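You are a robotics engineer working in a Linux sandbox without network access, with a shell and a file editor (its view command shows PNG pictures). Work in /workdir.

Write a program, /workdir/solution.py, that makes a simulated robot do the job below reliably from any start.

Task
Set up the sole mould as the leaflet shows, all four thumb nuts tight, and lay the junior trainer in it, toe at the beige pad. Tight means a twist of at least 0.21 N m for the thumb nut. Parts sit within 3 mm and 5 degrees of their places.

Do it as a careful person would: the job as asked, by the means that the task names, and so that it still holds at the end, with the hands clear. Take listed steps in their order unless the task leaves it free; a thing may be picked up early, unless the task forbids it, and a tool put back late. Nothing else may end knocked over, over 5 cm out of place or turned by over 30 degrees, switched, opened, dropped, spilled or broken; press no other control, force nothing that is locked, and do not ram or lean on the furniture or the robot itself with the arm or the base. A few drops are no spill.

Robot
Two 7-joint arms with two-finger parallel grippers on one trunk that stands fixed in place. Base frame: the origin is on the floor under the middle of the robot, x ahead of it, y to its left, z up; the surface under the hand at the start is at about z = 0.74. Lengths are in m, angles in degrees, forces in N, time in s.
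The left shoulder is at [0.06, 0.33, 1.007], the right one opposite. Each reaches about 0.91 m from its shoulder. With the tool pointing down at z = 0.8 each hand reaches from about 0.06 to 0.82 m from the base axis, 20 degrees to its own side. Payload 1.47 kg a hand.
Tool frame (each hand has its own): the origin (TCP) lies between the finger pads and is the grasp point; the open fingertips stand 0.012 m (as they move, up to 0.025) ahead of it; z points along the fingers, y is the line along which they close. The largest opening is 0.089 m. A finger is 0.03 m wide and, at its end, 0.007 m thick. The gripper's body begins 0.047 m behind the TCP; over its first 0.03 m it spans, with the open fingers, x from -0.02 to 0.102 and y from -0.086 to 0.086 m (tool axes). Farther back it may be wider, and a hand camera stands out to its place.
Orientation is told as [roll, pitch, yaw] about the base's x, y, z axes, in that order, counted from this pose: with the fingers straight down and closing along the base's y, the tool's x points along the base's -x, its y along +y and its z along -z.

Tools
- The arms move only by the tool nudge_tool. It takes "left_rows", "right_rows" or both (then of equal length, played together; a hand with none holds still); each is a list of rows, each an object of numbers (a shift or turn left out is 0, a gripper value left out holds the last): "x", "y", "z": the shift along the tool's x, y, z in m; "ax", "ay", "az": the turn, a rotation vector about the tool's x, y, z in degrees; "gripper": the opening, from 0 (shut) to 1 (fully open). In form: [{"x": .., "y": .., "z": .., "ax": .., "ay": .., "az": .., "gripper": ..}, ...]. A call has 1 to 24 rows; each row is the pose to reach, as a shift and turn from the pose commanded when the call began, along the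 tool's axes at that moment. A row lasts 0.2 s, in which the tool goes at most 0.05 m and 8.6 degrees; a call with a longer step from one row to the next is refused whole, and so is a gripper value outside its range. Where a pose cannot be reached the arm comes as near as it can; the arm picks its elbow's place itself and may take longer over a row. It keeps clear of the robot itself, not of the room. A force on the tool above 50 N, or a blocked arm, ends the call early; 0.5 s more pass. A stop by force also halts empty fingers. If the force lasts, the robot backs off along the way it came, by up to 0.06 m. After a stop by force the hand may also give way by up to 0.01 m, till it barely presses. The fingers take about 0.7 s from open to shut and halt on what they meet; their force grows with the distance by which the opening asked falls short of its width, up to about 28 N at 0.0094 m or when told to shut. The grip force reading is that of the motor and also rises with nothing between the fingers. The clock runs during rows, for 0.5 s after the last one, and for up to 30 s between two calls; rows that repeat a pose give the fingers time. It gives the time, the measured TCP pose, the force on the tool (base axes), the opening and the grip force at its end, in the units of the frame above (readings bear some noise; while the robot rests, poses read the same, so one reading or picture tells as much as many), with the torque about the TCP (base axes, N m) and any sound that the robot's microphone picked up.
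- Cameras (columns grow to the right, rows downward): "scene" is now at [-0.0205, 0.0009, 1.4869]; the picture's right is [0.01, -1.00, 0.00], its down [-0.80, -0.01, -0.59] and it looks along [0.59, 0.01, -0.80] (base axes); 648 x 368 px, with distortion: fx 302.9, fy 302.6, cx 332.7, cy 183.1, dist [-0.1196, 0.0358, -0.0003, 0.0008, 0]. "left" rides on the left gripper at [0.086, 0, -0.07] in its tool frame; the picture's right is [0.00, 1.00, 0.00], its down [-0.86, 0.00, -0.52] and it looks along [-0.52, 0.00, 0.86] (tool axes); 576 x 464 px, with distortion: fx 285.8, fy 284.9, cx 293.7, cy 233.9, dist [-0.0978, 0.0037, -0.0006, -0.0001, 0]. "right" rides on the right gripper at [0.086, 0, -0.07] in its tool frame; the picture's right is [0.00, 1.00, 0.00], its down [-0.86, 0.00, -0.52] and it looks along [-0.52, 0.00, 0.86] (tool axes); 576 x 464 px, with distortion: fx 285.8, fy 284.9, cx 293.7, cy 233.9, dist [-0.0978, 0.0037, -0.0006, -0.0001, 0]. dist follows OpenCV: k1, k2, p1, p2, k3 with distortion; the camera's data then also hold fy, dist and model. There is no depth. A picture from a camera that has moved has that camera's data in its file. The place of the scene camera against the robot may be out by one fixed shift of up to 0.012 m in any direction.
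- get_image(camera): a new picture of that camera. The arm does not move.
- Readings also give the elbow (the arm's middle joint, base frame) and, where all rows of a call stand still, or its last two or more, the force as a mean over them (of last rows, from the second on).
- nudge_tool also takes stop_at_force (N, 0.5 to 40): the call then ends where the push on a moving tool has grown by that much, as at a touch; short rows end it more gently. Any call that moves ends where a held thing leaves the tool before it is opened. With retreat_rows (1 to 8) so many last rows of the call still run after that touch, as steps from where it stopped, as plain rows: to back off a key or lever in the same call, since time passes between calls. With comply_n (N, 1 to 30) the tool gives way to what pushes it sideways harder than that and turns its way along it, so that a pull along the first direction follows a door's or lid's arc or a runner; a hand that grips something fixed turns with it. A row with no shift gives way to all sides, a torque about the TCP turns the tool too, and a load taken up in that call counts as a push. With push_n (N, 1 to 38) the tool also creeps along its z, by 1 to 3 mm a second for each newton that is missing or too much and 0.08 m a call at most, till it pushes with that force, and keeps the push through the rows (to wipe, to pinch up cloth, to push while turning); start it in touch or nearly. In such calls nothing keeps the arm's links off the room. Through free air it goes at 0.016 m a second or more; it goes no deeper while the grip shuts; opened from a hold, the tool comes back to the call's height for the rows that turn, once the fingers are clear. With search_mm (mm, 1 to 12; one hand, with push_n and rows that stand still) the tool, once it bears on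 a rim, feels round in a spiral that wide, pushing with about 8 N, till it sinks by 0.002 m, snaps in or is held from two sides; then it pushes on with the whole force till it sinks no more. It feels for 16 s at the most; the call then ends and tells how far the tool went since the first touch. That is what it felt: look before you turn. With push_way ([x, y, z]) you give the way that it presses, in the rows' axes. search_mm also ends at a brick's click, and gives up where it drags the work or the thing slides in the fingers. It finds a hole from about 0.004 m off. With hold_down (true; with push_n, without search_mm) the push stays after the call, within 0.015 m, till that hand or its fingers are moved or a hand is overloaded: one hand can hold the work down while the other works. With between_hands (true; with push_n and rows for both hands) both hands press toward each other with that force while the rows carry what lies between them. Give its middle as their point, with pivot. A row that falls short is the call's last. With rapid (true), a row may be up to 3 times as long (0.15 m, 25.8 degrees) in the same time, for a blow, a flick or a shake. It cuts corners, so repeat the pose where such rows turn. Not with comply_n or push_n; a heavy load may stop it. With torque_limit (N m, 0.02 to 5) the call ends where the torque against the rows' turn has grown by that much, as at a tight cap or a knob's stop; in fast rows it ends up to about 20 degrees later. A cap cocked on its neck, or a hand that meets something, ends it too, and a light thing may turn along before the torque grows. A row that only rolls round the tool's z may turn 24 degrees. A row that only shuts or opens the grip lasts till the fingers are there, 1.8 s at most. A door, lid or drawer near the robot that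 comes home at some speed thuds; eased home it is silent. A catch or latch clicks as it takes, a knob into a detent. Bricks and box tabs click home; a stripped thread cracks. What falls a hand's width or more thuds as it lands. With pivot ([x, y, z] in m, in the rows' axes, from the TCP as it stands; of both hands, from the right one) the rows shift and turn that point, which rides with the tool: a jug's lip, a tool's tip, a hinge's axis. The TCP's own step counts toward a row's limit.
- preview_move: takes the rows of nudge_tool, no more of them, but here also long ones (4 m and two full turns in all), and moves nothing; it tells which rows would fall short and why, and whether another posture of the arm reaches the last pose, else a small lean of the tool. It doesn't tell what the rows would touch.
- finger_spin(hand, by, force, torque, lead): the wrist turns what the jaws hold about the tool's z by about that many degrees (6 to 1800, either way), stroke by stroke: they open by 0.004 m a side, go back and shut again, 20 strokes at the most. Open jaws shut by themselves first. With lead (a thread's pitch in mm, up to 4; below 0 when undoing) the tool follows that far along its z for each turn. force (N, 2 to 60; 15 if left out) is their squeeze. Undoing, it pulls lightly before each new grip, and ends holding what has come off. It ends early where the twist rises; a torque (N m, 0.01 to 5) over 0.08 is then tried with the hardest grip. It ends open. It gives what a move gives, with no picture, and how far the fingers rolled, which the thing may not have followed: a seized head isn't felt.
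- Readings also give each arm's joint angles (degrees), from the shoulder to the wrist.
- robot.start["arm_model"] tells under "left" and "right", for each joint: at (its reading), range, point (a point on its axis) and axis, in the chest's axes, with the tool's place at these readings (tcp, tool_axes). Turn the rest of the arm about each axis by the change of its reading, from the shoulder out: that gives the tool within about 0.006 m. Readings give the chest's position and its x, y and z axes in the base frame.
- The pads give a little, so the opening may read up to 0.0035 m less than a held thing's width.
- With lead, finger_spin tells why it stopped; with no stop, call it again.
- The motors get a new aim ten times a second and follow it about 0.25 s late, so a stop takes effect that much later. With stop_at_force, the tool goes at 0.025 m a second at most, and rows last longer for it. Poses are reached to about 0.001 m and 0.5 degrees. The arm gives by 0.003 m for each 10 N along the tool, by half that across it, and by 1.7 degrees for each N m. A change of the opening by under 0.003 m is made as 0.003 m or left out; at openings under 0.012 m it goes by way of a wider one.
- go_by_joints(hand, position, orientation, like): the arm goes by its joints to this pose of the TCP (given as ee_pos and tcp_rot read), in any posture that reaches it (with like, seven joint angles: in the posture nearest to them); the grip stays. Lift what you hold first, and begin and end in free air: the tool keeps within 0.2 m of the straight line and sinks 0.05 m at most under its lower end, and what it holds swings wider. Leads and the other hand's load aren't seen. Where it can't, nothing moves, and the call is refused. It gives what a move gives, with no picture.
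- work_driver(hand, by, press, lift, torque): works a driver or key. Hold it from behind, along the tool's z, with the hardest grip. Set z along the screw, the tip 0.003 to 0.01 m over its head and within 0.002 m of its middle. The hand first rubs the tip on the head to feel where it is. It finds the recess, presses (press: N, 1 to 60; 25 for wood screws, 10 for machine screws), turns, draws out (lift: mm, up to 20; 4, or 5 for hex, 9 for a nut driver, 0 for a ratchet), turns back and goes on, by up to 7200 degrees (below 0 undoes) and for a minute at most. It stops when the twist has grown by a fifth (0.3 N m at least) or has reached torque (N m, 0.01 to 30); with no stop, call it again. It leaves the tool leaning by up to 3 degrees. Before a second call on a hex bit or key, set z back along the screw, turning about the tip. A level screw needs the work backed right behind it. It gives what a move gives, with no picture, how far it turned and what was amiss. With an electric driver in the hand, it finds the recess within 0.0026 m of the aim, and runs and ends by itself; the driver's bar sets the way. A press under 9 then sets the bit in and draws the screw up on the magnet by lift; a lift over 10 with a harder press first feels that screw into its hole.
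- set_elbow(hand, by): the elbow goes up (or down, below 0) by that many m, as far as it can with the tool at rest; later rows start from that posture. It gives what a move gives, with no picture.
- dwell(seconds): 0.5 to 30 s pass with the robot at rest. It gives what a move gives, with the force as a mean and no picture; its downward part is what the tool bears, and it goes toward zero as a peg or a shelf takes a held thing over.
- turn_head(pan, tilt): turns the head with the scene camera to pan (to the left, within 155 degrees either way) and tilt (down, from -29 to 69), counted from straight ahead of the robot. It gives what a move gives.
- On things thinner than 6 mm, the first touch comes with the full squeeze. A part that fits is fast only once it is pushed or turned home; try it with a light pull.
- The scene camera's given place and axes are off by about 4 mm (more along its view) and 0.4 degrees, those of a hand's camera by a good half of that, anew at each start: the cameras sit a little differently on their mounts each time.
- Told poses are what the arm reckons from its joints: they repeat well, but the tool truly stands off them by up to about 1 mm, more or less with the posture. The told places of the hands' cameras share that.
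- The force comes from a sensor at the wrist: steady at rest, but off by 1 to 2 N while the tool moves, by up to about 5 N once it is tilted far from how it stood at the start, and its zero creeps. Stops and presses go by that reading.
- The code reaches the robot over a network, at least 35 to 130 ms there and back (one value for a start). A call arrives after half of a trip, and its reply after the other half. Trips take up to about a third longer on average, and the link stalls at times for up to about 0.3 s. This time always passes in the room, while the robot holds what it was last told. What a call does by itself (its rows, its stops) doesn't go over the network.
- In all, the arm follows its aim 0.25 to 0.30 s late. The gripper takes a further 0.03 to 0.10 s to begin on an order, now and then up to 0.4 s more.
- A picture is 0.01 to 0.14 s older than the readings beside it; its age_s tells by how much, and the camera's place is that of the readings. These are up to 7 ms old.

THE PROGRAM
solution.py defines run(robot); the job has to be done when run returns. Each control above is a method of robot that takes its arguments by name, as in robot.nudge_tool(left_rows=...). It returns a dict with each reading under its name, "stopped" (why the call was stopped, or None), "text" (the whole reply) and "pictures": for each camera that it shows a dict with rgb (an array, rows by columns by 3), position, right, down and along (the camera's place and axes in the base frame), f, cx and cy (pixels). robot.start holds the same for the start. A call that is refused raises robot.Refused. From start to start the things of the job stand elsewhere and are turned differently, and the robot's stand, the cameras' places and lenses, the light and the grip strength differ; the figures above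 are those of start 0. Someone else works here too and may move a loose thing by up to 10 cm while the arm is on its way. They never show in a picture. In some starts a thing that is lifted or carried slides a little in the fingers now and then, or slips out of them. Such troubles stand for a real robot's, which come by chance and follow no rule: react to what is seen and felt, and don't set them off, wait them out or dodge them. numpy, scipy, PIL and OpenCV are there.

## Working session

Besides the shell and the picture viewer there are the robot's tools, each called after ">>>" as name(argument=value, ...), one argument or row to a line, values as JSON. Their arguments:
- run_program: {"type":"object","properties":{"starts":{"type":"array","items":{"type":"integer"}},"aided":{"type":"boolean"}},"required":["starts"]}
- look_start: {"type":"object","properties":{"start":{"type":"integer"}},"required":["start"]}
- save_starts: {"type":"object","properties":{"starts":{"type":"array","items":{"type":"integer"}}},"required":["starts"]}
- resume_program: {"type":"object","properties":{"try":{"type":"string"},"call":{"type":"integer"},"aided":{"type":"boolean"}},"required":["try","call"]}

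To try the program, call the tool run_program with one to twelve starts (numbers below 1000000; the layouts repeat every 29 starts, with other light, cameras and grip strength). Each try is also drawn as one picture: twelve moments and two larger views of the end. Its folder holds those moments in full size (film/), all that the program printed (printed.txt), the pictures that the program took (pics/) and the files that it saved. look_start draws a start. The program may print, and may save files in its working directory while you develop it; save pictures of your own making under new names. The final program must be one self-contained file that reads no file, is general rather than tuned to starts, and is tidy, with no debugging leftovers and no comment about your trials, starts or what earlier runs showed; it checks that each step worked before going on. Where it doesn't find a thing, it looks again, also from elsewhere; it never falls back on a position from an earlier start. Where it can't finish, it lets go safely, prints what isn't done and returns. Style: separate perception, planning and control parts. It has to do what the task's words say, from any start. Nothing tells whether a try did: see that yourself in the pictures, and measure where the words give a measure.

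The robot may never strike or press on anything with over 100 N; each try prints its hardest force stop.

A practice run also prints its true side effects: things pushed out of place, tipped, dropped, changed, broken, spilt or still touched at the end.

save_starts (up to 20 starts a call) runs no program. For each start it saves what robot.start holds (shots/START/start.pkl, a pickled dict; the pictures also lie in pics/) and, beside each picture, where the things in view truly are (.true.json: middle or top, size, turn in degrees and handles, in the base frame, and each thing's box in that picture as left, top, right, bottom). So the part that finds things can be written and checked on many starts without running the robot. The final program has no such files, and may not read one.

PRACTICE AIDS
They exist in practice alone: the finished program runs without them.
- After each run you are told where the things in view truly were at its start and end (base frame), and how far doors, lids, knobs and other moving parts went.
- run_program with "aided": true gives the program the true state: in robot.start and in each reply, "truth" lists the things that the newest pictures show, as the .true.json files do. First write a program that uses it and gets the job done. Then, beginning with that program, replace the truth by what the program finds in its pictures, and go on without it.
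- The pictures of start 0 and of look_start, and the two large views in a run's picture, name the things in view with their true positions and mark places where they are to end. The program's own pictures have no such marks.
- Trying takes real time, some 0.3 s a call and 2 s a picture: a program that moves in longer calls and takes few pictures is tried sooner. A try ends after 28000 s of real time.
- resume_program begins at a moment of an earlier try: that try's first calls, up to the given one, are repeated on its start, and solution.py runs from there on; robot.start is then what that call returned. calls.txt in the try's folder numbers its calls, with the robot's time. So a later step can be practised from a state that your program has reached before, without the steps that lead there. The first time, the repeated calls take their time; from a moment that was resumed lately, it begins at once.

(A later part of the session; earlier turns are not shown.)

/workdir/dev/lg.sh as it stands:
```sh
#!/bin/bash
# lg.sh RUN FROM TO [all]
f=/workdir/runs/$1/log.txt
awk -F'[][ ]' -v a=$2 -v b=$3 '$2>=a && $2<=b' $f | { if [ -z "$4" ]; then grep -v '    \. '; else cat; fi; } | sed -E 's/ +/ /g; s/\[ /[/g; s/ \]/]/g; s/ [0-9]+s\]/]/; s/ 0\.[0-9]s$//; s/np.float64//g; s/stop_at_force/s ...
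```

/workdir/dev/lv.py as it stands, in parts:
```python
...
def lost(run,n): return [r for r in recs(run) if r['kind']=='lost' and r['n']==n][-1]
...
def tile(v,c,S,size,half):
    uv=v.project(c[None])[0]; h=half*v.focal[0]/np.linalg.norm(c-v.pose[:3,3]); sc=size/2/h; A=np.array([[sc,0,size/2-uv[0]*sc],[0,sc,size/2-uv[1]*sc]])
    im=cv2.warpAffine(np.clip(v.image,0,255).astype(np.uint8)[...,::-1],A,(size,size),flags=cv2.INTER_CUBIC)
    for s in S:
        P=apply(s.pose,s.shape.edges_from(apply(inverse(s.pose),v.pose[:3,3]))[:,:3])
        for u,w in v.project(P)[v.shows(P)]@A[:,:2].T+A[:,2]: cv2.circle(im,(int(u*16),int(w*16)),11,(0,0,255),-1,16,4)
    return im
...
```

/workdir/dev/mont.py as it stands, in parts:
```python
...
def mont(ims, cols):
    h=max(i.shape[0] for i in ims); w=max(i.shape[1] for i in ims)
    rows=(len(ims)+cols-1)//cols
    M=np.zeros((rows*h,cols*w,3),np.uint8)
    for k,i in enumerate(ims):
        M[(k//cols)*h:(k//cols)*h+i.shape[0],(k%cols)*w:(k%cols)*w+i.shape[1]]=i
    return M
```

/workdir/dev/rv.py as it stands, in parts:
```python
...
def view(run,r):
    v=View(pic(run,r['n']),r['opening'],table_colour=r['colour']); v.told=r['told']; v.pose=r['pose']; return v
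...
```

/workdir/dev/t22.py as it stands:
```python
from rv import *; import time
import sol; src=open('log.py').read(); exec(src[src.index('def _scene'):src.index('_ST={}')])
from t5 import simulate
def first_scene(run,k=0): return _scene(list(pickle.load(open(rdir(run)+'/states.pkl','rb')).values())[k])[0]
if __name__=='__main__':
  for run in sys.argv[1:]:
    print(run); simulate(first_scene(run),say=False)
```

```bash
cd /workdir/dev; W=200 ./lg.sh 025_start138 170 215 all; W=200 ./lg.sh 025_start138 285 345 all
```

```text
[170] . r 1 [518. 28.8 797.7] F [1.0, -0.3, 0.0] T [0.05, 0.15, -0.02] w 0.0283 0.1 j [44 44 -14 82 19 70 24] 
[171] . r 4 [518.4 28.4 842.7] F [1.1, -0.1, -0.6] T [0.0, 0.19, -0.01] w 0.0283 0.1 j [44 40 -14 80 18 75 26] 
[172] rest wall block sup 1.00 shown 1.00 d [-0.04 0.27 -0.02] [0.01 0.02 0.24] goal vs truth [-0.6 -1.3 0.14] -0.1 tilt 0
[172] PLAN slotted cover right at [0. 0.] lean 0 skew 0 cost 0.2 open +15 [669.77 -70.39 740.05] yaw 112.2 tilt 0.0 -> [554.41 27.65 782.08] yaw -90.1 tilt 0.1
[173] . r 9 [669.6 -71.5 843.1] F [-0.2, 0.2, 0.5] T [-0.04, -0.02, 0.0] w 0.0456 0.2 j [32 46 -14 71 11 64 -5] 
[174] check slotted cover d [-0.03 0.04 0.19] [0. 0.01 -0.05] sup 1.00 vs truth [-0.26 -1.34 0.73] 0.2 tilt 0
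[175] . r 6 [669.6 -69.5 784.4] F [0.2, 0.3, 0.1] T [-0.05, 0.04, -0.01] w 0.0456 0.0 j [32 51 -12 73 11 57 -5] 
[176] check slotted cover d [-0.15 -0.3 0.01] [-0. 0.02 -0.01] sup 0.98 vs truth [-0.41 -1.64 0.74] 0.2 tilt 0
[177] . r 1 [669.7 -70.6 783.4] F [0.1, 0.4, 0.3] T [-0.06, 0.01, 0.0] w 0.0456 0.1 j [32 51 -12 74 11 57 -5] 
[178] . r 5 {'saf': 4.5} [668.9 -70.7 766.3] F [0.2, 0.4, 0.3] T [-0.07, 0.04, 0.01] w 0.0456 0.0 j [32 53 -14 73 13 56 -6] 
[179] . r 1 [668.9 -70.7 766.3] F [0.0, 0.5, 0.1] T [-0.04, 0.0, 0.02] w 0.03 21.0 j [32 53 -14 73 13 56 -6] 
[180] . r 4 [669.9 -71.2 806.4] F [0.2, 0.2, -2.4] T [-0.04, 0.04, 0.0] w 0.03 21.3 j [32 49 -14 72 12 60 -6] 
[181] . r 8 [553.5 27.6 829.9] F [0.2, 0.2, -2.2] T [-0.03, 0.04, -0.01] w 0.03 20.6 j [50 36 -17 91 12 55 28] 
[182] held slotted cover sup 0.92 shown 0.87 [0.01 0.] d(tool) [0.09 0.92 0.02] [0.01 -0.14 0.1] vs truth [-0.7 -1.32 0.32] -0.0 tilt 0
[183] . r 1 [553.6 28.9 825.7] F [0.4, 0.2, -2.3] T [-0.03, 0.07, 0.0] w 0.03 20.9 j [50 37 -17 90 13 55 28] 
[184] . r 7 {'saf': 4.5} [553.5 29.2 808.9] F [0.2, 0.1, -2.2] T [-0.01, 0.04, 0.0] w 0.03 21.0 j [49 38 -16 91 13 53 28] 
[184] lower from [-0.07 0.33 17.54] [0.08 0.08 0.09] to 0.7 of 11.0 [-0.12 0.63 0.74] [0.08 -0.02 0.09]
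[185] held slotted cover sup 0.90 shown 0.87 [0.02 0.] d(tool) [0.29 0.91 0.03] [0.01 -0.08 0.07] vs truth [-0.5 -0.71 0.31] 0.0 tilt 0
[186] . r 1 [553.6 29.2 808.6] F [0.0, 0.1, -0.3] T [-0.02, 0.01, 0.01] w 0.0355 0.0 j [49 38 -16 91 13 53 28] 
[187] . r 4 [553.8 28.8 854.] F [0.2, 0.5, 0.3] T [-0.07, 0.04, 0.0] w 0.0355 0.2 j [49 35 -17 89 12 58 29] 
[188] rest slotted cover sup 0.98 shown 1.00 d [0.13 1.06 0.72] [0. -0.01 0.06] goal vs truth [-0.58 -1.35 0.58] -0.1 tilt 0
[188] PLAN slotted cover right at [0. 3.] lean 24 skew 0 cost 1.9 open +15 [832.03 -250. 739.93] yaw 126.9 tilt 0.1 -> [554.67 189.65 781.9] yaw 89.9 tilt 0.1
[189] . r 14 [809.4 -267.6 840.5] F [-1.0, 0.6, 0.2] T [-0.09, -0.1, -0.07] w 0.0449 0.1 j [4 52 -3 68 23 43 -49] 
[190] check slotted cover d [-0.29 0.14 0.27] [0.04 -0.08 0.08] sup 1.00 vs truth [-1.25 -0.86 0.7] -0.0 tilt 0
[191] . r 6 [829.4 -252.1 787.5] F [-1.1, 0.4, -0.2] T [-0.05, -0.13, -0.06] w 0.0449 0.0 j [4 62 -2 57 23 42 -48] 
[192] check slotted cover d [0.01 -0.32 -0.15] [-0. -0. -0.06] sup 0.99 vs truth [-1.24 -1.18 0.55] -0.1 tilt 0
[193] . r 1 [828.7 -252.9 786.4] F [-1.2, 0.2, 0.1] T [-0.02, -0.14, -0.05] w 0.0449 0.0 j [4 62 -2 58 23 42 -48] 
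[194] . r 5 {'saf': 4.5} [829.1 -252.2 770.1] F [-1.3, 0.3, 0.1] T [-0.04, -0.14, -0.05] w 0.0449 0.1 j [4 64 -2 57 23 40 -48] 
[195] . r 1 [829. -252.1 770.3] F [-1.7, 0.7, 0.0] T [-0.05, -0.18, -0.02] w 0.03 20.9 j [4 64 -2 58 23 40 -48] 
[196] . r 4 [829. -252.1 809.9] F [-1.3, 0.3, -2.3] T [-0.04, -0.15, -0.06] w 0.03 20.6 j [4 60 -2 58 22 44 -47] 
[197] . r 18 [551.6 189.5 834.1] F [-1.5, 1.1, -2.4] T [-0.16, -0.17, -0.06] w 0.03 21.3 j [73 52 -32 77 8 42 49] 
[198] held slotted cover sup 0.97 shown 0.74 [0.03 0.] d(tool) [0.1 0.87 0.03] [0.04 0.07 -0.12] vs truth [-0.98 -1.41 0.36] 0.1 tilt 0
[199] . r 1 [552.1 191.2 830.5] F [-1.6, 1.2, -1.7] T [-0.17, -0.15, -0.07] w 0.03 20.9 j [73 52 -32 76 8 42 50] 
[200] . r 8 {'saf': 4.5} [551.2 190.6 812.6] F [-2.0, 1.2, -1.4] T [-0.17, -0.2, -0.06] w 0.03 20.5 j [73 54 -32 77 8 40 50] 
[200] lower from [0.85 0.63 18.36] [-0.04 -0.04 0.17] to 0.5 of 11.0 [-0. 0.03 0.47] [-0.04 -0.14 0.17]
[201] held slotted cover sup 0.97 shown 0.74 [-0.01 0.] d(tool) [0.32 0.76 0.13] [0.05 0.26 -0.12] vs truth [-1.12 -1.2 -0.14] 0.1 tilt 0
[202] . r 1 [551.4 190.6 812.7] F [-1.7, 1.2, 0.2] T [-0.17, -0.2, -0.06] w 0.0355 0.0 j [73 54 -32 77 8 40 50] 
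[203] . r 4 [551.4 190.9 857.] F [-1.5, 1.1, 0.1] T [-0.16, -0.17, -0.06] w 0.0355 0.0 j [73 50 -33 76 7 45 50] 
[204] rest slotted cover sup 0.94 shown 1.00 d [0.08 0.04 -0.47] [-0.01 -0.04 -0.06] goal vs truth [-1.33 -1.35 0.4] -0.1 tilt 0
[204] PLAN yellow side pad right at [0. 0.] lean 0 skew 0 cost 0.0 open +15 [481.38 -58.94 739.91] yaw 85.6 tilt 0.0 -> [554.42 54.62 758.05] yaw -90.1 tilt 0.1
[205] . r 11 [480.8 -59.4 884.2] F [0.0, 0.5, 0.2] T [-0.08, 0.01, 0.0] w 0.0324 0.0 j [66 13 -35 118 10 52 30] 
[206] check yellow side pad d [-0.85 1.04 0.05] [-0. -0. -0.3] sup 1.00 vs truth [-0.48 -0.9 -0.04] 0.3 tilt 0
[207] . r 6 [480.9 -58.4 823.9] F [0.0, 0.5, 0.3] T [-0.08, 0.01, 0.0] w 0.0324 0.0 j [66 21 -35 120 17 44 26] 
[208] check yellow side pad d [0.04 -0.64 -0.27] [-0. -0.02 0.01] sup 1.00 vs truth [-0.45 -1.54 -0.32] 0.3 tilt 0
[209] . r 1 [480.5 -58.4 823.6] F [0.5, 0.4, 0.2] T [-0.06, 0.08, 0.0] w 0.0324 0.2 j [66 21 -35 120 17 44 26] 
[210] . r 7 {'saf': 4.5} [480.1 -58.2 799.8] F [0.4, 0.5, 0.1] T [-0.08, 0.07, 0.0] w 0.0324 0.0 j [65 24 -33 121 20 41 24] 
[211] . r 1 [479.9 -58. 799.8] F [-0.9, 0.6, 1.1] T [-0.07, -0.03, 0.0] w 0.0175 21.2 j [65 24 -33 121 20 41 24] 
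[212] . r 4 [480.2 -58.6 840.4] F [0.6, 0.5, -1.0] T [-0.07, 0.1, 0.0] w 0.0175 21.0 j [66 18 -35 120 15 46 27] 
[213] . r 8 [553.7 55.1 860.6] F [0.8, 0.4, -1.0] T [-0.07, 0.13, 0.0] w 0.0175 21.2 j [60 40 -30 83 21 62 26] 
[214] held yellow side pad sup 1.00 shown 0.50 [-0.02 1.48] d(tool) [-0.97 0.69 -0.04] [0.01 -0.61 0.09] vs truth [-1.31 -1.77 -0.47] -0.3 tilt 0
[215] . r 2 [553.7 55.5 841.4] F [0.4, 0.6, -1.1] T [-0.09, 0.07, 0.0] w 0.0175 21.1 j [60 41 -29 85 21 59 26] 
[285] . l 16 [700.7 108.1 850.7] F [-0.1, -0.1, -4.0] T [0.03, -0.05, 0.01] w 0.0544 21.4 j [22 49 -6 64 4 67 -73] 
[286] held toe clamp plate sup 0.98 shown 0.71 [-0.03 0.] d(tool) [0.92 -0.12 -0.04] [-0.04 0.15 -0.34] vs truth [0.06 -1.18 0.01] 0.4 tilt 0
[287] . l 1 [700.9 109.2 850.4] F [-0.1, -0.2, -4.1] T [0.03, -0.06, 0.0] w 0.0544 20.7 j [22 49 -6 64 4 67 -73] 
[288] . l 10 {'saf': 4.5} [700.3 109.3 822.7] F [0.0, 0.1, -3.6] T [0.04, -0.05, 0.01] w 0.0544 21.0 j [22 51 -5 66 4 64 -73] 
[288] lower from [0.81 0.01 27.6] [-0.24 0.09 0.4] to -0.1 of 20.5 [0.25 0.35 -0.15] [-0.14 -0.01 -0.1]
[289] held toe clamp plate sup 0.95 shown 0.71 [-0.02 0.] d(tool) [0.62 0.3 -0.11] [-0.08 0.16 -0.41] vs truth [0.27 -0.43 0.03] 0.0 tilt 0
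[290] . l 1 [700.7 108.9 823.] F [0.1, -0.1, -0.4] T [0.02, 0.02, 0.01] w 0.0604 0.1 j [22 51 -5 66 4 64 -73] 
[291] . l 4 [700.8 109. 868.2] F [0.4, -0.4, -0.1] T [0.07, 0.06, 0.01] w 0.0604 0.0 j [22 48 -5 62 4 69 -73] 
[292] rest toe clamp plate sup 0.93 shown 0.88 d [-0.17 0.15 -0.54] [-0.06 0.04 -0.08] goal vs truth [0.44 -1.1 0.11] 0.0 tilt 0
[292] PLAN heel clamp plate left at [48. 44.] lean 0 skew 0 cost 22.1 open +15 [408.82 455.98 746.42] yaw -175.7 tilt 6.9 -> [620. -100. 740.] yaw 180.0 tilt 0.0 RELAY 1.0s
[293] . l 15 [354.3 412.6 843.7] F [-0.3, -0.3, -0.2] T [0.05, -0.04, 0.02] w 0.0352 0.1 j [0 -25 -21 164 -6 35 -100] 
[294] check heel clamp plate d [0.51 0.46 -0.02] [-0.01 0.08 -0.04] sup 0.99 vs truth [1.02 -0.4 -0.62] 0.2 tilt 7
[295] . l 6 [361.5 409.7 784.1] F [-0.2, -0.1, -0.5] T [0.03, -0.03, 0.02] w 0.0352 0.0 j [7 -10 -25 165 2 19 -106] 
[296] check heel clamp plate d [-0.37 0.13 -0.34] [-0.01 -0.02 -0.03] sup 0.97 vs truth [0.65 -0.27 -0.96] 0.2 tilt 7
[297] . l 1 [361.5 410.7 784.3] F [-0.1, -0.1, -0.3] T [0.01, -0.01, 0.01] w 0.0352 0.1 j [7 -10 -26 165 2 19 -106] 
[298] . l 5 {'saf': 4.5} [362.1 410.9 768.4] F [0.1, 0.0, -0.4] T [0.03, 0.0, 0.02] w 0.0352 0.0 j [11 -6 -28 165 8 15 -111] 
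[299] . l 1 [362.5 410.9 768.5] F [1.2, -0.6, 2.3] T [0.13, -0.05, -0.04] w 0.0196 20.6 j [10 -6 -27 165 7 15 -110] 
[300] . l 4 [361.5 410.3 807.6] F [0.0, 0.2, -3.3] T [-0.11, 0.08, 0.0] w 0.0196 21.0 j [4 -16 -24 164 -3 26 -102] 
[301] . l 22 [571.4 -143.8 775.8] F [-0.4, -0.3, -1.4] T [0.05, -0.02, -0.01] w 0.0184 21.0 j [41 60 4 56 -4 64 -46] 
[302] held heel clamp plate SLID sup 0.56 shown 0.33 [-0.07 6.19] d(tool) [-0. 1.74 -0.05] [-0.1 9.29 -1.9] vs truth [-1.83 -8.89 2.33] 1.5 tilt 10 1.2s
[302] MISHAP the heel clamp plate cannot be put in as it is held
[303] . l 1 [571.4 -143.7 775.9] F [0.0, -0.1, -1.3] T [0.06, -0.06, -0.02] w 0.0184 21.1 j [41 61 4 55 -4 64 -45] 
[304] . l 24 [582.9 64.4 855.8] F [0.1, 0.1, -0.3] T [0.01, 0.01, 0.0] w 0.0 16.1 j [29 29 -3 97 1 54 -41] STOP stopped in row 10 (left hand): the held thing left the tool; the commanded pose is now t
[304] MISHAP the left arm did not get through (stopped in row 10 (left hand): the held thing left the tool; the commanded pose is now the measured one)
[305] . l 1 [582.7 63.9 855.5] F [0.1, 0.0, -0.4] T [0.02, 0.03, 0.0] w 0.026 0.1 j [29 29 -3 97 1 54 -41] 
[306] . l 4 [582.9 64.4 900.9] F [0.0, -0.1, -0.5] T [0.03, 0.01, 0.0] w 0.026 0.0 j [29 26 -2 94 1 60 -41] 
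[307] . l 14 [594.1 111.2 936.7] F [-0.2, -0.1, -0.3] T [0.04, -0.02, 0.0] w 0.0888 0.1 j [13 24 9 90 0 68 -119] 
[309] . l 21 [625.9 116. 937.] F [-0.1, -0.1, -0.5] T [0.02, -0.01, 0.01] w 0.0888 0.2 j [29 25 -11 90 5 61 -3] 
[311] . l 21 [605.4 140.4 937.1] F [0.2, -0.1, -0.3] T [0.03, 0.04, 0.0] w 0.0888 0.0 j [44 26 -29 90 9 69 113] 
[312] LOST? heel clamp plate heel clamp plate [615.28 -9.86 765.73] yaw 18.7 tilt 32.0 sup 94 vs truth [0.79 -1.36 -0.73] 179.7 tilt 148 26.1s
[312] PLAN heel clamp plate right at [-49. 47.] lean -24 skew 0 cost 22.4 open +15 [615.28 -9.86 765.73] yaw 18.7 tilt 32.0 -> [618.51 -100.22 739.61] yaw -150.1 tilt 0.2 RELAY 2.0s
[313] . l 15 [509.8 560. 1029.6] F [0.0, -0.3, -0.5] T [0.06, 0.0, 0.01] w 0.0888 0.1 j [14 7 -43 101 5 74 -4] 
[314] . r 24 [564.5 -9.7 902.3] F [1.0, 0.2, 0.0] T [-0.03, 0.16, 0.02] w 0.034 0.2 j [8 29 27 93 -5 59 -75] 
[315] check heel clamp plate d [-1.59 0.13 0.73] [-0.14 0.22 -0.24] sup 0.96 vs truth [-0.8 -1.23 0.01] 179.4 tilt 148
[316] . r 6 [560.1 -1.7 839.] F [0.9, -0.1, -0.2] T [0.01, 0.14, 0.01] w 0.034 0.1 j [10 34 25 96 -8 51 -73] 
[317] check heel clamp plate d [0.27 -0.67 -0.22] [0.06 -0.11 -0.03] sup 0.97 vs truth [-0.54 -1.9 -0.22] 179.4 tilt 148
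[318] . r 1 [559.9 -1.4 839.] F [0.7, 0.1, -0.1] T [-0.02, 0.12, 0.01] w 0.034 0.0 j [10 34 25 96 -8 51 -72] 
[319] . r 7 {'saf': 4.5} [560.5 -2.2 815.3] F [0.8, 0.4, -0.1] T [-0.05, 0.13, 0.02] w 0.034 0.1 j [10 36 25 97 -9 48 -72] 
[320] . r 1 [560.5 -2.2 815.4] F [1.4, 0.7, -0.2] T [-0.02, 0.07, 0.0] w 0.0184 20.7 j [10 36 25 97 -9 48 -72] 
[321] . r 4 [562.1 -4.1 854.9] F [4.2, -0.2, -3.7] T [-0.06, 0.1, -0.11] w 0.0187 21.1 j [9 32 26 96 -7 53 -72] 
[322] . r 24 [674.9 -107.1 801.5] F [1.8, -0.4, -0.4] T [0.07, 0.27, 0.07] w 0.0 17.1 j [12 53 1 66 23 70 50] STOP stopped in row 24 (right hand): the held thing left the tool; the commanded pose is n
[322] MISHAP the right arm did not get through (stopped in row 24 (right hand): the held thing left the tool; the commanded pose is now the measured one)
[323] . r 1 [674.8 -107.1 801.4] F [1.7, -0.2, -0.5] T [0.06, 0.26, 0.07] w 0.0 17.1 j [12 53 1 66 23 70 50] 
[324] . r 1 [674.8 -107.1 801.4] F [1.6, -0.5, -0.4] T [0.09, 0.24, 0.06] w 0.0248 0.1 j [12 53 1 66 23 70 50] 
[325] . r 4 [674.7 -106.8 845.8] F [1.7, -0.6, -0.3] T [0.1, 0.25, 0.06] w 0.0248 0.0 j [12 50 0 64 22 74 52] 
[326] . r 12 [607.4 -121.3 936.6] F [0.8, 0.7, 0.0] T [-0.12, 0.14, -0.01] w 0.0888 0.1 j [36 26 -17 88 4 69 116] 
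[328] . r 21 [626.8 -95.7 937.1] F [0.3, 0.4, 0.2] T [-0.08, 0.06, 0.0] w 0.0888 0.1 j [20 26 3 88 -2 62 1] 
[330] . r 21 [595.6 -92.2 936.3] F [0.7, 0.2, 0.2] T [-0.04, 0.12, 0.0] w 0.0888 0.0 j [4 27 24 88 -8 69 -114] 
[331] LOST? heel clamp plate heel clamp plate [610.58 -125.07 740.73] yaw -109.7 tilt 0.3 sup 99 vs truth [-0.41 -1.06 0.73] -179.7 tilt 180 2.5s
[331] PLAN heel clamp plate right at [0. -23.] lean 0 skew 0 cost 0.2 open +15 [610.58 -125.07 740.73] yaw -109.7 tilt 0.3 -> [433.57 108.86 799.66] yaw -90.1 tilt 0.1
[332] . r 14 [588.8 -117.3 833.7] F [0.7, 0.6, -0.2] T [-0.1, 0.13, 0.0] w 0.0708 0.1 j [13 28 10 102 -6 50 -44] 
[333] check heel clamp plate d [-0.57 0.02 -0.62] [0.23 -0.13 0.09] sup 0.99 vs truth [-0.99 -1.05 0.12] -179.6 tilt 180
[334] . r 6 [587.8 -117.9 772.7] F [0.7, 0.5, 0.5] T [-0.09, 0.12, 0.0] w 0.0708 0.1 j [14 34 9 104 -8 43 -43] 
[335] check heel clamp plate d [0.5 0.03 0.16] [-0.03 0.02 -0.05] sup 0.99 vs truth [-0.49 -1.02 0.28] -179.6 tilt 180
[336] . r 1 [589.2 -117.7 772.9] F [0.6, 0.6, 0.3] T [-0.1, 0.1, 0.0] w 0.0708 0.1 j [14 34 9 104 -8 43 -43] 
[337] . r 3 {'saf': 4.5} [588.4 -117.2 761.2] F [0.4, 0.4, 0.1] T [-0.09, 0.08, 0.0] w 0.0708 0.0 j [15 35 8 104 -7 41 -44] 
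[338] . r 1 [588.7 -117. 761.7] F [-0.8, 0.5, 2.1] T [-0.27, -0.18, -0.05] w 0.0556 20.6 j [15 35 8 104 -7 41 -44] 
[339] . r 4 [587.8 -117.2 800.7] F [0.7, 0.6, -3.6] T [-0.07, 0.16, 0.0] w 0.0556 20.3 j [14 31 9 104 -6 46 -45] 
[340] . r 13 [409.8 109.5 849.] F [0.8, 0.6, -3.5] T [-0.1, 0.18, 0.0] w 0.0556 20.2 j [34 26 20 104 -11 52 -31] 
[341] held heel clamp plate sup 0.98 shown 0.72 [-0.07 0.] d(tool) [0.19 -0.3 0.13] [0.06 0.11 0.48] vs truth [-0.31 -0.64 0.38] 179.5 tilt 180
[342] . r 1 [411.1 108.1 848.5] F [0.7, 0.4, -3.3] T [-0.08, 0.18, 0.0] w 0.0556 20.5 j [34 26 20 104 -11 52 -32] 
[343] . r 10 {'saf': 4.5} [410.9 108.8 821.9] F [0.5, 0.3, -2.7] T [-0.08, 0.17, 0.01] w 0.0556 20.5 j [34 29 19 105 -12 48 -31] 
[343] lower from [0.52 -0.75 27.34] [-0.18 -0.12 0.01] to 0.7 of 21.0 [0.32 0.03 0.74] [-0.08 -0.12 0.11]
[344] held heel clamp plate sup 0.94 shown 0.72 [-0.03 0.] d(tool) [-0.16 -0.43 -0.03] [0. -0.05 0.52] vs truth [-0.25 -1.44 0.56] 180.0 tilt 180
[345] . r 1 [411. 108.9 822.1] F [0.7, 0.7, 0.1] T [-0.11, 0.11, 0.0] w 0.0612 0.0 j [34 29 19 105 -12 48 -31] 
```

```bash
cd /workdir/dev; W=210 ./lg.sh 025_start117 615 680 all
```

```text
[615] . l 19 [509.2 559.8 1030.3] F [0.3, 0.0, -0.5] T [0.01, 0.05, 0.02] w 0.0352 0.0 j [2 6 -30 100 3 75 -2] 
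[616] . r 24 [449.3 -433.6 927.5] F [-0.1, -0.4, 0.6] T [0.06, 0.02, 0.04] w 0.0745 0.0 j [-17 -10 2 134 0 56 151] 
[617] check junior trainer d [0.38 0.22 0.15] [-0.01 0.03 -0.23] sup 0.93 vs truth [0.21 0.28 -0.35] -0.3 tilt 0
[618] . r 6 [450.1 -433. 867.3] F [-0.2, -0.3, 0.6] T [0.02, 0.02, 0.05] w 0.0745 0.0 j [-17 -4 2 139 0 45 152] 
[619] check junior trainer d [0.26 0.07 -0.48] [-0. 0. -0.14] sup 0.87 vs truth [0.47 0.35 -0.83] -0.4 tilt 0
[620] . r 1 [449.9 -432.9 867.6] F [0.0, -0.3, 0.4] T [0.04, 0.04, 0.05] w 0.0745 0.1 j [-17 -4 2 139 0 45 152] 
[621] . r 13 {'saf': 4.5} [450.6 -432.9 818.3] F [0.0, -0.2, 0.4] T [0.02, 0.05, 0.04] w 0.0745 0.1 j [-17 2 2 142 0 36 152] 
[622] . r 1 [450.7 -433.1 820.5] F [-2.2, -0.3, 5.5] T [-0.02, 0.08, 0.11] w 0.0355 26.3 j [-16 2 2 142 -1 36 153] 
[623] . r 4 [449.9 -432.7 858.4] F [0.2, -0.1, -5.2] T [-0.01, 0.12, 0.03] w 0.0355 24.9 j [-16 -3 2 140 0 43 153] 
[624] swing 0 squash 21 vs truth [0.69 -0.58 0.03] -0.3 tilt 0
[625] . r 17 [533.4 1.8 918.] F [0.0, -0.3, -5.2] T [0.03, 0.1, 0.05] w 0.0355 24.9 j [-95 -87 69 89 87 111 175] 
[625] MISHAP the right arm did not get through (None)
[626] . r 1 [533.4 3.1 916.6] F [-0.1, -0.4, -5.2] T [0.05, 0.09, 0.04] w 0.0355 24.9 j [-95 -87 70 89 87 111 175] 
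[627] . r 18 [450.4 -438.3 848.1] F [0.0, -0.3, -5.1] T [0.01, 0.1, 0.04] w 0.0355 24.7 j [-116 -97 73 133 84 107 98] 
[627] MISHAP the right arm did not get through (None)
[628] . r 1 [450.4 -438.1 849.3] F [-0.2, -0.5, 0.4] T [0.07, 0.02, 0.03] w 0.0653 0.0 j [-116 -97 73 133 84 107 98] 
[629] . r 5 [450. -438.9 917.4] F [0.1, -0.3, 0.3] T [0.04, 0.06, 0.03] w 0.0653 0.0 j [-120 -92 64 128 75 111 97] 
[630] rest junior trainer NONE goal vs truth [-2.6 5.76 -0.54] -3.7 tilt 0
[631] . r 9 [460.2 -449.7 950.8] F [-0.1, -0.1, 0.2] T [0.02, 0.02, 0.04] w 0.0887 0.0 j [-122 -86 63 121 68 109 65] 
[631] MISHAP the right arm did not get through (None)
[633] . r 21 [490.7 -440.8 950.1] F [-0.3, -0.5, 0.3] T [0.07, -0.01, 0.04] w 0.0887 0.1 j [-115 -71 69 122 66 94 -48] 
[633] MISHAP the right arm did not get through (None)
[635] . r 21 [468.1 -419. 949.5] F [-0.1, -0.2, 0.4] T [0.02, 0.03, 0.03] w 0.0887 0.0 j [-105 -49 73 124 49 83 -158] 
[635] MISHAP the right arm did not get through (None)
[636] LOST? junior trainer junior trainer [473.13 -432.75 740.43] yaw -74.0 tilt 0.3 sup 85 vs truth [0.92 0.12 -0.07] 0.0 tilt 0 6.7s
[636] PLAN junior trainer right at [2. -22.] lean 0 skew 0 cost 2.5 open +29 [473.13 -432.75 740.43] yaw -74.0 tilt 0.3 -> [555.39 8.91 767.99] yaw -90.1 tilt 0.0
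[637] . r 24 [511.7 -563.8 1041.9] F [-0.3, 0.1, 0.3] T [-0.02, 0.01, 0.04] w 0.0887 0.1 j [-144 -61 72 93 59 104 -39] 
[637] MISHAP the right arm did not get through (None)
[637] PLAN junior trainer right at [2. -22.] lean 0 skew 0 cost 2.2 open +29 [473.13 -432.75 740.43] yaw -74.0 tilt 0.3 -> [555.39 8.91 767.99] yaw -90.1 tilt 0.0
[638] . r 23 [453.7 -443.6 938.3] F [-0.2, -0.3, 0.5] T [0.03, 0.02, 0.04] w 0.0747 0.1 j [-124 -93 60 125 75 116 92] 
[638] MISHAP the right arm did not get through (None)
[638] PLAN junior trainer right at [2. -22.] lean 0 skew 0 cost 1.9 open +29 [473.13 -432.75 740.43] yaw -74.0 tilt 0.3 -> [555.39 8.91 767.99] yaw -90.1 tilt 0.0
[639] . r 5 [453.7 -443.7 938.6] F [-0.2, -0.4, 0.5] T [0.04, 0.01, 0.04] w 0.0747 0.1 j [-124 -93 60 125 75 116 92] 
[639] MISHAP the right arm did not get through (None)
[639] PLAN junior trainer right at [2. -22.] lean 0 skew 0 cost 1.9 open +29 [473.13 -432.75 740.43] yaw -74.0 tilt 0.3 -> [555.39 8.91 767.99] yaw -90.1 tilt 0.0
[640] . r 5 [453.7 -443.6 937.8] F [-0.1, -0.3, 0.5] T [0.04, 0.03, 0.04] w 0.0747 0.0 j [-124 -93 60 125 75 116 92] 
[640] MISHAP the right arm did not get through (None)
[640] PLAN junior trainer right at [2. -22.] lean 0 skew 0 cost 1.9 open +29 [473.13 -432.75 740.43] yaw -74.0 tilt 0.3 -> [555.39 8.91 767.99] yaw -90.1 tilt 0.0
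[641] . r 5 [453.6 -444.1 936.7] F [-0.1, -0.2, 0.6] T [0.02, 0.03, 0.04] w 0.0747 0.0 j [-124 -93 61 125 75 115 92] 
[641] MISHAP the right arm did not get through (None)
[641] PLAN junior trainer right at [2. -22.] lean 0 skew 0 cost 1.9 open +29 [473.13 -432.75 740.43] yaw -74.0 tilt 0.3 -> [555.39 8.91 767.99] yaw -90.1 tilt 0.0
[642] . r 5 [453.6 -444.1 936.8] F [-0.1, -0.2, 0.6] T [0.02, 0.03, 0.03] w 0.0747 0.0 j [-124 -93 61 125 75 115 92] 
[642] MISHAP the right arm did not get through (None)
[642] PLAN junior trainer right at [2. -22.] lean 0 skew 0 cost 1.9 open +29 [473.13 -432.75 740.43] yaw -74.0 tilt 0.3 -> [555.39 8.91 767.99] yaw -90.1 tilt 0.0
[643] . r 5 [453.7 -442.6 935.6] F [-0.1, -0.2, 0.7] T [0.03, 0.03, 0.04] w 0.0747 0.0 j [-124 -93 61 125 75 115 93] 
[643] MISHAP the right arm did not get through (None)
[643] PLAN junior trainer right at [2. -22.] lean 0 skew 0 cost 1.9 open +29 [473.13 -432.75 740.43] yaw -74.0 tilt 0.3 -> [555.39 8.91 767.99] yaw -90.1 tilt 0.0
[644] . r 5 [453.7 -442.6 935.7] F [-0.1, -0.4, 0.6] T [0.06, 0.04, 0.04] w 0.0747 0.0 j [-124 -93 61 125 75 115 93] 
[644] MISHAP the right arm did not get through (None)
[644] PLAN junior trainer right at [2. -22.] lean 0 skew 0 cost 1.9 open +29 [473.13 -432.75 740.43] yaw -74.0 tilt 0.3 -> [555.39 8.91 767.99] yaw -90.1 tilt 0.0
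[645] . r 5 [452.7 -442.8 934.6] F [-0.1, -0.3, 0.6] T [0.05, 0.04, 0.04] w 0.0747 0.1 j [-123 -93 61 125 75 115 92] 
[645] MISHAP the right arm did not get through (None)
[645] PLAN junior trainer right at [2. -22.] lean 0 skew 0 cost 1.9 open +29 [473.13 -432.75 740.43] yaw -74.0 tilt 0.3 -> [555.39 8.91 767.99] yaw -90.1 tilt 0.0
[646] . r 5 [452.7 -442.7 933.8] F [-0.2, -0.5, 0.5] T [0.07, 0.02, 0.04] w 0.0747 0.1 j [-123 -93 61 126 75 115 92] 
[647] check junior trainer d [-0.11 -0.17 0.02] [-0.14 0.25 -0.22] sup 0.85 vs truth [1.02 0.07 -0.05] -0.2 tilt 0
[648] . r 6 [452.8 -442.1 873.8] F [-0.3, -0.6, 0.5] T [0.09, -0.02, 0.04] w 0.0747 0.1 j [-120 -97 69 130 82 110 94] 
[649] check junior trainer d [-0.16 0.74 -0.1] [-0. 0.01 0.64] sup 0.81 vs truth [0.88 0.82 -0.15] 0.4 tilt 0
[650] . r 1 [453. -440.9 873.9] F [0.0, -0.3, 0.5] T [0.05, 0.04, 0.04] w 0.0747 0.0 j [-119 -97 69 130 81 110 94] 
[651] . r 13 {'saf': 4.5} [453.5 -441.4 824.4] F [-0.3, -0.2, 0.6] T [0.03, 0.0, 0.05] w 0.0747 0.0 j [-116 -96 78 133 86 103 95] 
[652] . r 1 [453.8 -442.1 826.9] F [-0.3, -3.1, 7.6] T [0.12, 0.09, 0.06] w 0.0345 25.1 j [-116 -96 77 133 86 103 95] 
[653] . r 4 [452.6 -440.8 864.7] F [-0.2, -0.2, -5.2] T [0.01, 0.08, 0.03] w 0.0345 25.4 j [-117 -93 72 131 81 106 94] 
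[654] swing 0 squash 23 vs truth [0.3 -0.45 0.58] -0.8 tilt 1
[655] . r 24 [490.1 -235.8 886.5] F [-0.1, -0.6, -5.0] T [0.1, -0.03, 0.04] w 0.0345 25.0 j [-93 -86 72 124 77 102 -37] 
[656] . r 24 [530.8 -12.3 925.6] F [-0.3, -0.6, -4.3] T [0.03, -0.04, 0.02] w 0.0325 25.5 j [-90 -72 82 92 71 96 -171] 
[657] . r 4 [531. 9.1 917.6] F [-12.0, -0.9, 11.3] T [0.02, 0.46, 0.01] w 0.0315 23.4 j [-92 -53 102 90 53 81 -175] 
[657] MISHAP the right arm did not get through (None)
[658] . r 1 [530.7 9.2 917.1] F [-12.8, -0.5, 12.4] T [0.05, 0.5, 0.03] w 0.0315 22.5 j [-92 -53 102 90 53 81 -175] 
[659] . r 24 [518.3 -79.6 920.3] F [0.3, -0.3, 0.5] T [0.04, 0.11, 0.04] w 0.0 20.4 j [-85 -57 89 105 58 82 -125] STOP stopped in row 12 (right hand): the held thing left the tool; the commanded pose is now the
[659] MISHAP the right arm did not get through (stopped in row 12 (right hand): the held thing left the tool; the commanded pose is now the measured one)
[660] . r 1 [518.4 -79.8 920.8] F [-0.1, -0.5, 0.4] T [0.06, 0.03, 0.04] w 0.0653 0.0 j [-85 -57 89 105 57 82 -125] 
[661] . r 4 [518.1 -79.5 969.2] F [-0.2, -0.2, 0.3] T [0.03, 0.02, 0.03] w 0.0653 0.1 j [-85 -53 85 101 53 87 -123] 
[662] . r 24 [510.2 -559.7 1029.5] F [-0.1, -0.3, 0.4] T [0.04, 0.04, 0.04] w 0.0653 0.0 j [-141 -56 76 96 54 99 -37] 
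[663] . go_by r 0 {'position': [0.5102, -0.5597, 1.0295], 'orientation': [-0.2, -0.3, 152.9], 'like': [(-27.03147850847181), 0, 0, 90, 0, 80, 0]} [510.5 -559.7 1029.4] F [-0.4, -0.5, 0.2] T [0.06, 0.0, 0.04] w 
[664] . r 15 [527.1 -115.4 936.3] F [-0.1, -0.4, 0.4] T [0.06, 0.02, 0.04] w 0.0887 0.0 j [5 13 23 107 -9 64 125] 
[666] . r 21 [545.4 -88.8 937.] F [0.0, -0.1, 0.5] T [0.01, 0.05, 0.04] w 0.0887 0.0 j [-8 15 38 108 -11 57 8] 
[668] . r 21 [514. -87.9 936.2] F [-0.1, -0.3, 0.5] T [0.04, 0.03, 0.04] w 0.0887 0.1 j [-26 20 58 108 -14 64 -108] 
[669] LOST? junior trainer not found near [529.65 -97.31 740.] 90.9s
[670] . r 24 [569.4 -131.9 936.1] F [0.3, -1.0, 0.0] T [0.12, 0.1, 0.03] w 0.0887 0.1 j [-4 20 29 99 -12 66 48] 
[671] . r 13 [595.9 -152.7 936.5] F [-0.2, -0.3, 0.4] T [0.03, 0.04, 0.04] w 0.0887 0.0 j [7 22 15 94 -10 67 125] 
[673] . r 21 [616.8 -128. 937.1] F [-0.2, -0.4, 0.5] T [0.06, 0.03, 0.05] w 0.0887 0.2 j [-8 26 34 94 -16 62 10] 
[675] . r 21 [585.5 -123.2 937.3] F [0.0, -0.3, 0.5] T [0.05, 0.05, 0.04] w 0.0887 0.0 j [-25 33 58 93 -25 71 -102] 
[676] LOST? junior trainer not found near [600. -135. 740.] 26.9s
[677] . r 24 [513.8 -540.8 1030.4] F [0.4, -0.3, 0.2] T [0.03, 0.11, 0.04] w 0.0887 0.1 j [-54 5 30 101 -3 75 -3] 
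[678] . r 3 [510.1 -560.2 1030.3] F [-0.1, -0.3, 0.6] T [0.05, 0.05, 0.04] w 0.0887 0.0 j [-54 6 29 100 -3 75 2] 
[679] . l 24 [447.4 98.5 958.2] F [0.3, 0.0, -0.8] T [0.01, 0.06, 0.02] w 0.0885 0.1 j [33 -1 -4 120 3 64 -98] 
[680] . l 7 [433.8 -6. 937.] F [0.2, 0.0, -0.6] T [0.02, 0.04, 0.01] w 0.0885 0.1 j [38 9 3 110 3 63 -121] 
```

```bash
cd /workdir/dev; W=200 ./lg.sh 025_start125 412 436 all; ./py dbg.py 025_start125:431; ./py t33.py 025_start138 292 "heel clamp plate"
```

```text
[412] . r 1 [745.4 21. 845.9] F [0.0, 0.1, 0.1] T [-0.01, 0.0, -0.03] w 0.034 0.0 j [17 62 21 49 -21 56 5] 
[413] . r 4 [745.3 21.4 889.9] F [0.2, 0.4, -0.1] T [-0.05, 0.01, -0.03] w 0.034 0.1 j [18 60 21 45 -20 61 4] 
[414] rest thumb nut sup 0.98 shown 1.00 d [0.11 -0.71 0.03] [-0.01 0.01 0.05] goal 
[414] PLAN thumb nut right at [0. 7.] lean 24 skew 0 cost 1.7 open +15 [860.9 -212.73 740.04] yaw 2.8 tilt 0.0 -> [750.36 96.93 812.91] yaw 120.0 tilt 0.1
[415] . r 10 [830.3 -214.1 891.7] F [0.0, 0.1, -0.3] T [-0.02, -0.03, -0.03] w 0.042 0.1 j [2 53 13 60 -17 45 14] 
[416] check thumb nut d [-0.09 0.3 -0.05] [-0.01 -0.01 -0.12] sup 1.00 vs truth [-0.19 -0.43 -0.01] 36.6 tilt 0
[417] . r 6 [855.7 -212.9 842.1] F [0.1, 0.5, 2.3] T [-0.05, 0.08, -0.06] w 0.042 0.1 j [4 65 12 46 -17 46 13] 
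[418] check thumb nut d [-0.07 -0.15 -0.01] [-0. -0. 1.25] sup 1.00 vs truth [-0.26 -0.57 -0.02] 37.9 tilt 0
[419] . r 1 [854.3 -213.1 836.3] F [-0.2, 0.6, 0.0] T [-0.09, -0.04, -0.06] w 0.042 0.0 j [3 65 12 47 -17 46 12] 
[420] . r 17 {'saf': 4.5} [853.6 -212.9 772.] F [0.3, 0.3, 0.3] T [-0.04, 0.04, -0.04] w 0.042 0.1 j [4 71 11 47 -17 40 12] 
[421] . r 1 [853.6 -212.7 772.2] F [0.1, 0.7, 0.3] T [-0.04, 0.04, -0.03] w 0.0276 28.4 j [4 71 11 47 -17 40 12] 
[422] . r 4 [853.7 -213.1 812.] F [0.4, 0.4, 0.3] T [-0.05, 0.06, -0.04] w 0.0 19.2 j [4 67 12 48 -17 43 12] STOP stopped in row 4 (right hand): the held thing left the tool; the commanded pose is now
[422] MISHAP the thumb nut did not come up
[423] . r 1 [853.7 -213.1 812.] F [0.2, 0.4, 0.2] T [-0.04, 0.02, -0.04] w 0.0 19.3 j [4 67 12 48 -17 43 12] 
[424] . r 1 [853.7 -213.1 811.9] F [0.1, 0.4, 0.2] T [-0.05, 0.01, -0.05] w 0.034 0.0 j [4 67 12 48 -17 43 12] 
[425] . r 4 [853.4 -212.7 856.8] F [0.1, 0.1, -0.2] T [-0.01, -0.01, -0.04] w 0.034 0.1 j [4 63 12 47 -16 47 11] 
[426] . r 20 [740.8 -246.6 936.4] F [0.2, 0.3, 0.2] T [-0.04, 0.01, -0.02] w 0.0888 0.0 j [11 55 -7 39 2 88 118] 
[428] . r 21 [766.5 -226.2 936.9] F [-0.3, 0.3, -0.2] T [-0.04, -0.07, -0.03] w 0.0888 0.2 j [5 57 10 37 -9 83 3] 
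[430] . r 21 [736.2 -215.1 936.8] F [-0.3, 0.5, 0.1] T [-0.07, -0.05, -0.01] w 0.0888 0.0 j [-1 57 26 38 -18 89 -113] 
[431] LOST? thumb nut not found near [860.87 -212.6 740.] 11.6s
[432] . r 24 [742.3 -263.1 937.3] F [-0.6, 0.8, -0.2] T [-0.12, -0.11, -0.01] w 0.0888 0.1 j [6 56 1 36 -2 90 40] 
[433] . r 13 [745. -287. 936.4] F [-0.2, 0.3, 0.2] T [-0.05, -0.05, -0.02] w 0.0888 0.2 j [9 56 -11 37 6 89 117] 
[435] . r 21 [771.2 -268.5 936.5] F [-0.1, 0.4, 0.3] T [-0.06, -0.02, -0.03] w 0.0888 0.1 j [1 58 11 36 -9 83 3] 
025_start125 431 [ 0.86 -0.21  0.74] {((865, -201, 752), -33.0, 46)}
  thumb nut 9
      [645.  19. 776.] 0 9 0.44 0.00 -> [642.  22. 791.] 0 40 0.99 ['0.00/0.0', '0.99/1.0', '0.00/0.0'] True
      [ 869. -200.  737.] 0 14 0.40 0.40 -> [ 868. -200.  745.] 0 18 0.60 ['0.46/1.0', '0.64/1.0', '0.70/1.0'] True
      [677. -19. 810.] 0 8 0.40 0.00 -> [668. -21. 829.] -1 42 1.00 ['0.00/0.0', '1.00/1.0', '0.00/0.0'] True
  thumb nut on its side 15
      [ 866. -200.  739.] 46 7 0.53 0.45 -> [ 868. -201.  751.] 49 13 0.53 ['0.42/1.0', '0.53/1.0', '0.65/1.0'] True
      [604.  53. 805.] -47 0 0.39 0.00 -> [602.  55. 824.] -48 1 0.56 ['0.00/0.0', '0.56/0.6', '0.00/0.0'] True
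      [587. -14. 808.] -168 6 0.37 0.28 -> [587. -15. 822.] -167 10 0.42 ['0.54/0.9', '0.32/1.0', '0.00/0.0'] True
  thumb nut upside down 12
      [671. -11. 808.] 0 6 0.58 0.00 -> [671. -11. 817.] 0 7 0.57 ['0.00/0.0', '0.57/1.0', '0.00/0.0'] True
      [641.  25. 777.] 0 8 0.55 0.00 -> [641.  26. 787.] 0 11 0.57 ['0.00/0.0', '0.57/1.0', '0.00/0.0'] True
      [689.  35. 774.] 0 4 0.32 0.00 -> [688.  38. 782.] 0 4 0.37 ['0.57/0.0', '0.36/1.0', '0.00/0.0'] True
292 [408.82 455.98 746.42] -175.7442799804597 6.858852809342707
left 279
   ((np.float64(3.4), 'heel clamp plate'), np.float64(71.8), 55, 0, [49.0, 55.0])
   ((np.float64(3.4), 'heel clamp plate'), np.float64(71.8), 55, 0, [49.0, 33.0])
   ((np.float64(3.4), 'heel clamp plate'), np.float64(69.0), 48, 0, [49.0, 53.0])
   ((np.float64(3.4), 'heel clamp plate'), np.float64(69.0), 48, 0, [49.0, 35.0])
   ((np.float64(3.4), 'heel clamp plate'), np.float64(66.2), 40, 0, [49.0, 49.0])
right 57
   ((np.float64(3.4), 'heel clamp plate'), np.float64(69.0), 48, 0, [49.0, 53.0])
   ((np.float64(3.4), 'heel clamp plate'), np.float64(66.2), 40, 0, [49.0, 49.0])
   ((np.float64(3.4), 'heel clamp plate'), np.float64(66.2), -40, 0, [49.0, 49.0])
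   ((np.float64(3.4), 'heel clamp plate'), np.float64(64.0), 32, 0, [49.0, 47.0])
   ((np.float64(3.4), 'heel clamp plate'), np.float64(64.0), -32, 0, [49.0, 47.0])
```

```bash
cd /workdir/dev; cat > /tmp/v.py <<'EOF'
from lv import *
ims=[]
r=lost('025_start125',431); V=[view('025_start125',v) for v in r['views']]
ims+=[tile(v,np.array([.865,-.201,.752]),[],260,0.035) for v in V]
r=lost('025_start117',669); V=[view('025_start117',v) for v in r['views']]
print([ (t['centre'],t['yaw'],t['tilt']) for v in r['views'] for t in v['truth'] if 'trainer' in t['name']])
ims+=[cv2.resize(np.clip(v.image,0,255).astype(np.uint8)[...,::-1],(260,260)) for v in V]
cv2.imwrite('/workdir/tmp/a.png',mont(ims,3))
EOF
./py /tmp/v.py; W=200 ./lg.sh 025_start122 268 296 all
```

```text
[([0.519, 0.004, 0.841], -92.0, 20), ([0.519, 0.004, 0.841], -92.0, 20), ([0.519, 0.004, 0.841], -92.0, 20)]
[268] rest toe clamp plate sup 0.96 shown 1.00 d [-0.02 -0.51 -0.07] [0.07 -0. -0.01] goal vs truth [0.26 0.09 0.01] 0.1 tilt 0
[268] PLAN heel clamp plate left at [48. 44.] lean 0 skew 0 cost 21.5 open +15 [432.71 416.45 746.98] yaw -17.7 tilt 6.4 -> [460. 224. 740.] yaw -90.0 tilt 0.0 RELAY
[269] . l 16 [482.2 441.4 854.2] F [-0.4, 0.0, -0.6] T [0.01, -0.06, 0.0] w 0.0348 0.0 j [50 -1 -65 140 -1 34 59] 
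[270] check heel clamp plate d [-0.11 0.15 -0.31] [-0.09 -0.31 0.05] sup 0.99 vs truth [0.26 0.52 -0.36] 0.4 tilt 6
[271] . l 6 [489.2 443.7 794.2] F [-0.5, -0.1, -0.8] T [0.01, -0.07, 0.0] w 0.0348 0.0 j [41 17 -54 139 30 27 36] 
[272] check heel clamp plate d [0.21 -0.01 0.22] [-0.11 0.25 0.01] sup 0.99 vs truth [0.48 0.51 -0.13] 0.4 tilt 6
[273] . l 1 [488.8 443.8 794.3] F [-0.6, -0.1, -0.5] T [0.01, -0.09, 0.0] w 0.0348 0.1 j [41 17 -54 139 30 27 36] 
[274] . l 5 {'saf': 4.5} [489.1 443.1 779.6] F [-0.9, -0.1, 0.3] T [0.01, -0.05, 0.0] w 0.0348 0.2 j [38 19 -50 139 34 26 33] STOP stopped in row 5 (left hand): force
[275] . l 1 [489.1 443.8 779.8] F [-0.5, 0.9, -0.6] T [0.07, -0.13, -0.05] w 0.0196 27.5 j [37 19 -49 138 34 26 32] 
[276] . l 4 [489.2 443.1 819.5] F [-0.3, -0.2, -3.5] T [0.08, -0.18, 0.03] w 0.0196 27.8 j [46 12 -60 139 21 30 43] 
[277] . l 15 [504.4 175.5 777.5] F [-1.1, 0.4, 0.9] T [-0.08, -0.05, 0.01] w 0.0192 28.3 j [52 22 -32 128 21 36 4] 
[278] held heel clamp plate SLID sup 0.92 shown 0.32 [-0.06 2.16] d(tool) [-2.55 1.46 -1.31] [0.08 -0.76 -2.21] vs truth [1.24 -0.11 0.8] -0.7 tilt 1
[279] . l 5 [504.9 175.3 778.1] F [-1.0, 0.3, 1.6] T [-0.07, -0.03, 0.02] w 0.0192 27.5 j [52 22 -32 128 20 35 2] 
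[280] held heel clamp plate sup 0.89 shown 0.32 [-0.03 2.16] d(tool) [0.36 0.54 0.42] [-0.1 0.3 -0.02] vs truth [1.19 -0.9 0.74] 0.0 tilt 1
[281] . l 1 [505.2 175.3 776.4] F [-2.0, -0.6, 7.7] T [0.08, 0.03, 0.05] w 0.0192 27.8 j [51 22 -32 128 20 34 2] 
[282] . l 4 {'saf': 4.5} [505.1 175.3 776.5] F [-2.0, 0.6, 2.7] T [0.06, 0.01, 0.04] w 0.0192 28.0 j [51 22 -32 128 20 34 2] STOP stopped in row 2 (left hand): force
[282] lower from [0.62 -0.87 10.87] [-0.23 -0.05 -0.07] to 10.9 of 0.0 [0.51 -0.92 10.89] [-0.33 -0.05 -0.07]
[283] held heel clamp plate SLID sup 0.97 shown 0.31 [0.05 2.16] d(tool) [-0.66 -0.34 -1.32] [0.12 -3.39 -0.13] vs truth [0.71 0.01 0.61] 0.0 tilt 4
[283] MISHAP the heel clamp plate does not go in
[284] . l 1 [504.3 175.9 776.5] F [0.1, -1.0, -0.3] T [-0.03, -0.15, 0.01] w 0.0192 28.5 j [51 22 -32 128 20 34 2] 
[285] . l 13 [541.4 516.8 776.4] F [-0.5, 0.5, -0.5] T [-0.12, -0.06, -0.02] w 0.0192 28.2 j [17 30 -39 120 31 35 -15] 
[286] . l 3 {'saf': 4.5} [542.6 517. 770.] F [-0.8, 0.2, -0.1] T [-0.03, -0.08, 0.02] w 0.0192 27.7 j [17 31 -38 120 32 34 -15] STOP stopped in row 3 (left hand): force
[287] . l 1 [542.3 516.9 769.9] F [-0.5, 0.1, -0.6] T [-0.01, -0.06, 0.0] w 0.0257 0.1 j [17 31 -38 120 32 34 -15] 
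[288] . l 4 [541.7 516.4 814.8] F [-0.4, -0.1, -0.9] T [0.01, -0.05, 0.0] w 0.0257 0.0 j [20 25 -43 120 26 39 -11] 
[289] rest heel clamp plate NONE goal vs truth [1. -1. -7.] 0.0 tilt 7
[290] . l 21 [479. 519.5 937.3] F [-0.5, -0.2, -0.6] T [0.02, -0.05, 0.01] w 0.0887 0.0 j [8 2 -34 120 5 61 -123] 
[292] . l 21 [497.2 545.7 936.1] F [-0.4, -0.1, -0.8] T [0.0, -0.05, 0.01] w 0.0887 0.0 j [8 3 -35 120 2 54 -2] 
[294] . l 21 [465. 547.1 936.6] F [-0.4, 0.0, -0.8] T [0.0, -0.02, 0.01] w 0.0887 0.1 j [9 2 -36 120 -3 60 120] 
[295] LOST? heel clamp plate heel clamp plate [478.78 536.69 746.81] yaw -59.7 tilt 6.9 sup 99 vs truth [0.04 -0.06 -0.21] 0.3 tilt 7 2.0s
[295] PLAN heel clamp plate left at [0. -23.] lean 0 skew 0 cost 0.7 open +15 [478.78 536.69 746.81] yaw -59.7 tilt 6.9 -> [434.26 9.71 799.49] yaw -89.9 tilt 0.0
[296] . l 8 [464.7 531.6 841.4] F [-0.3, 0.0, -0.7] T [-0.02, -0.02, 0.01] w 0.0707 0.1 j [4 14 -33 124 12 52 84] 
```

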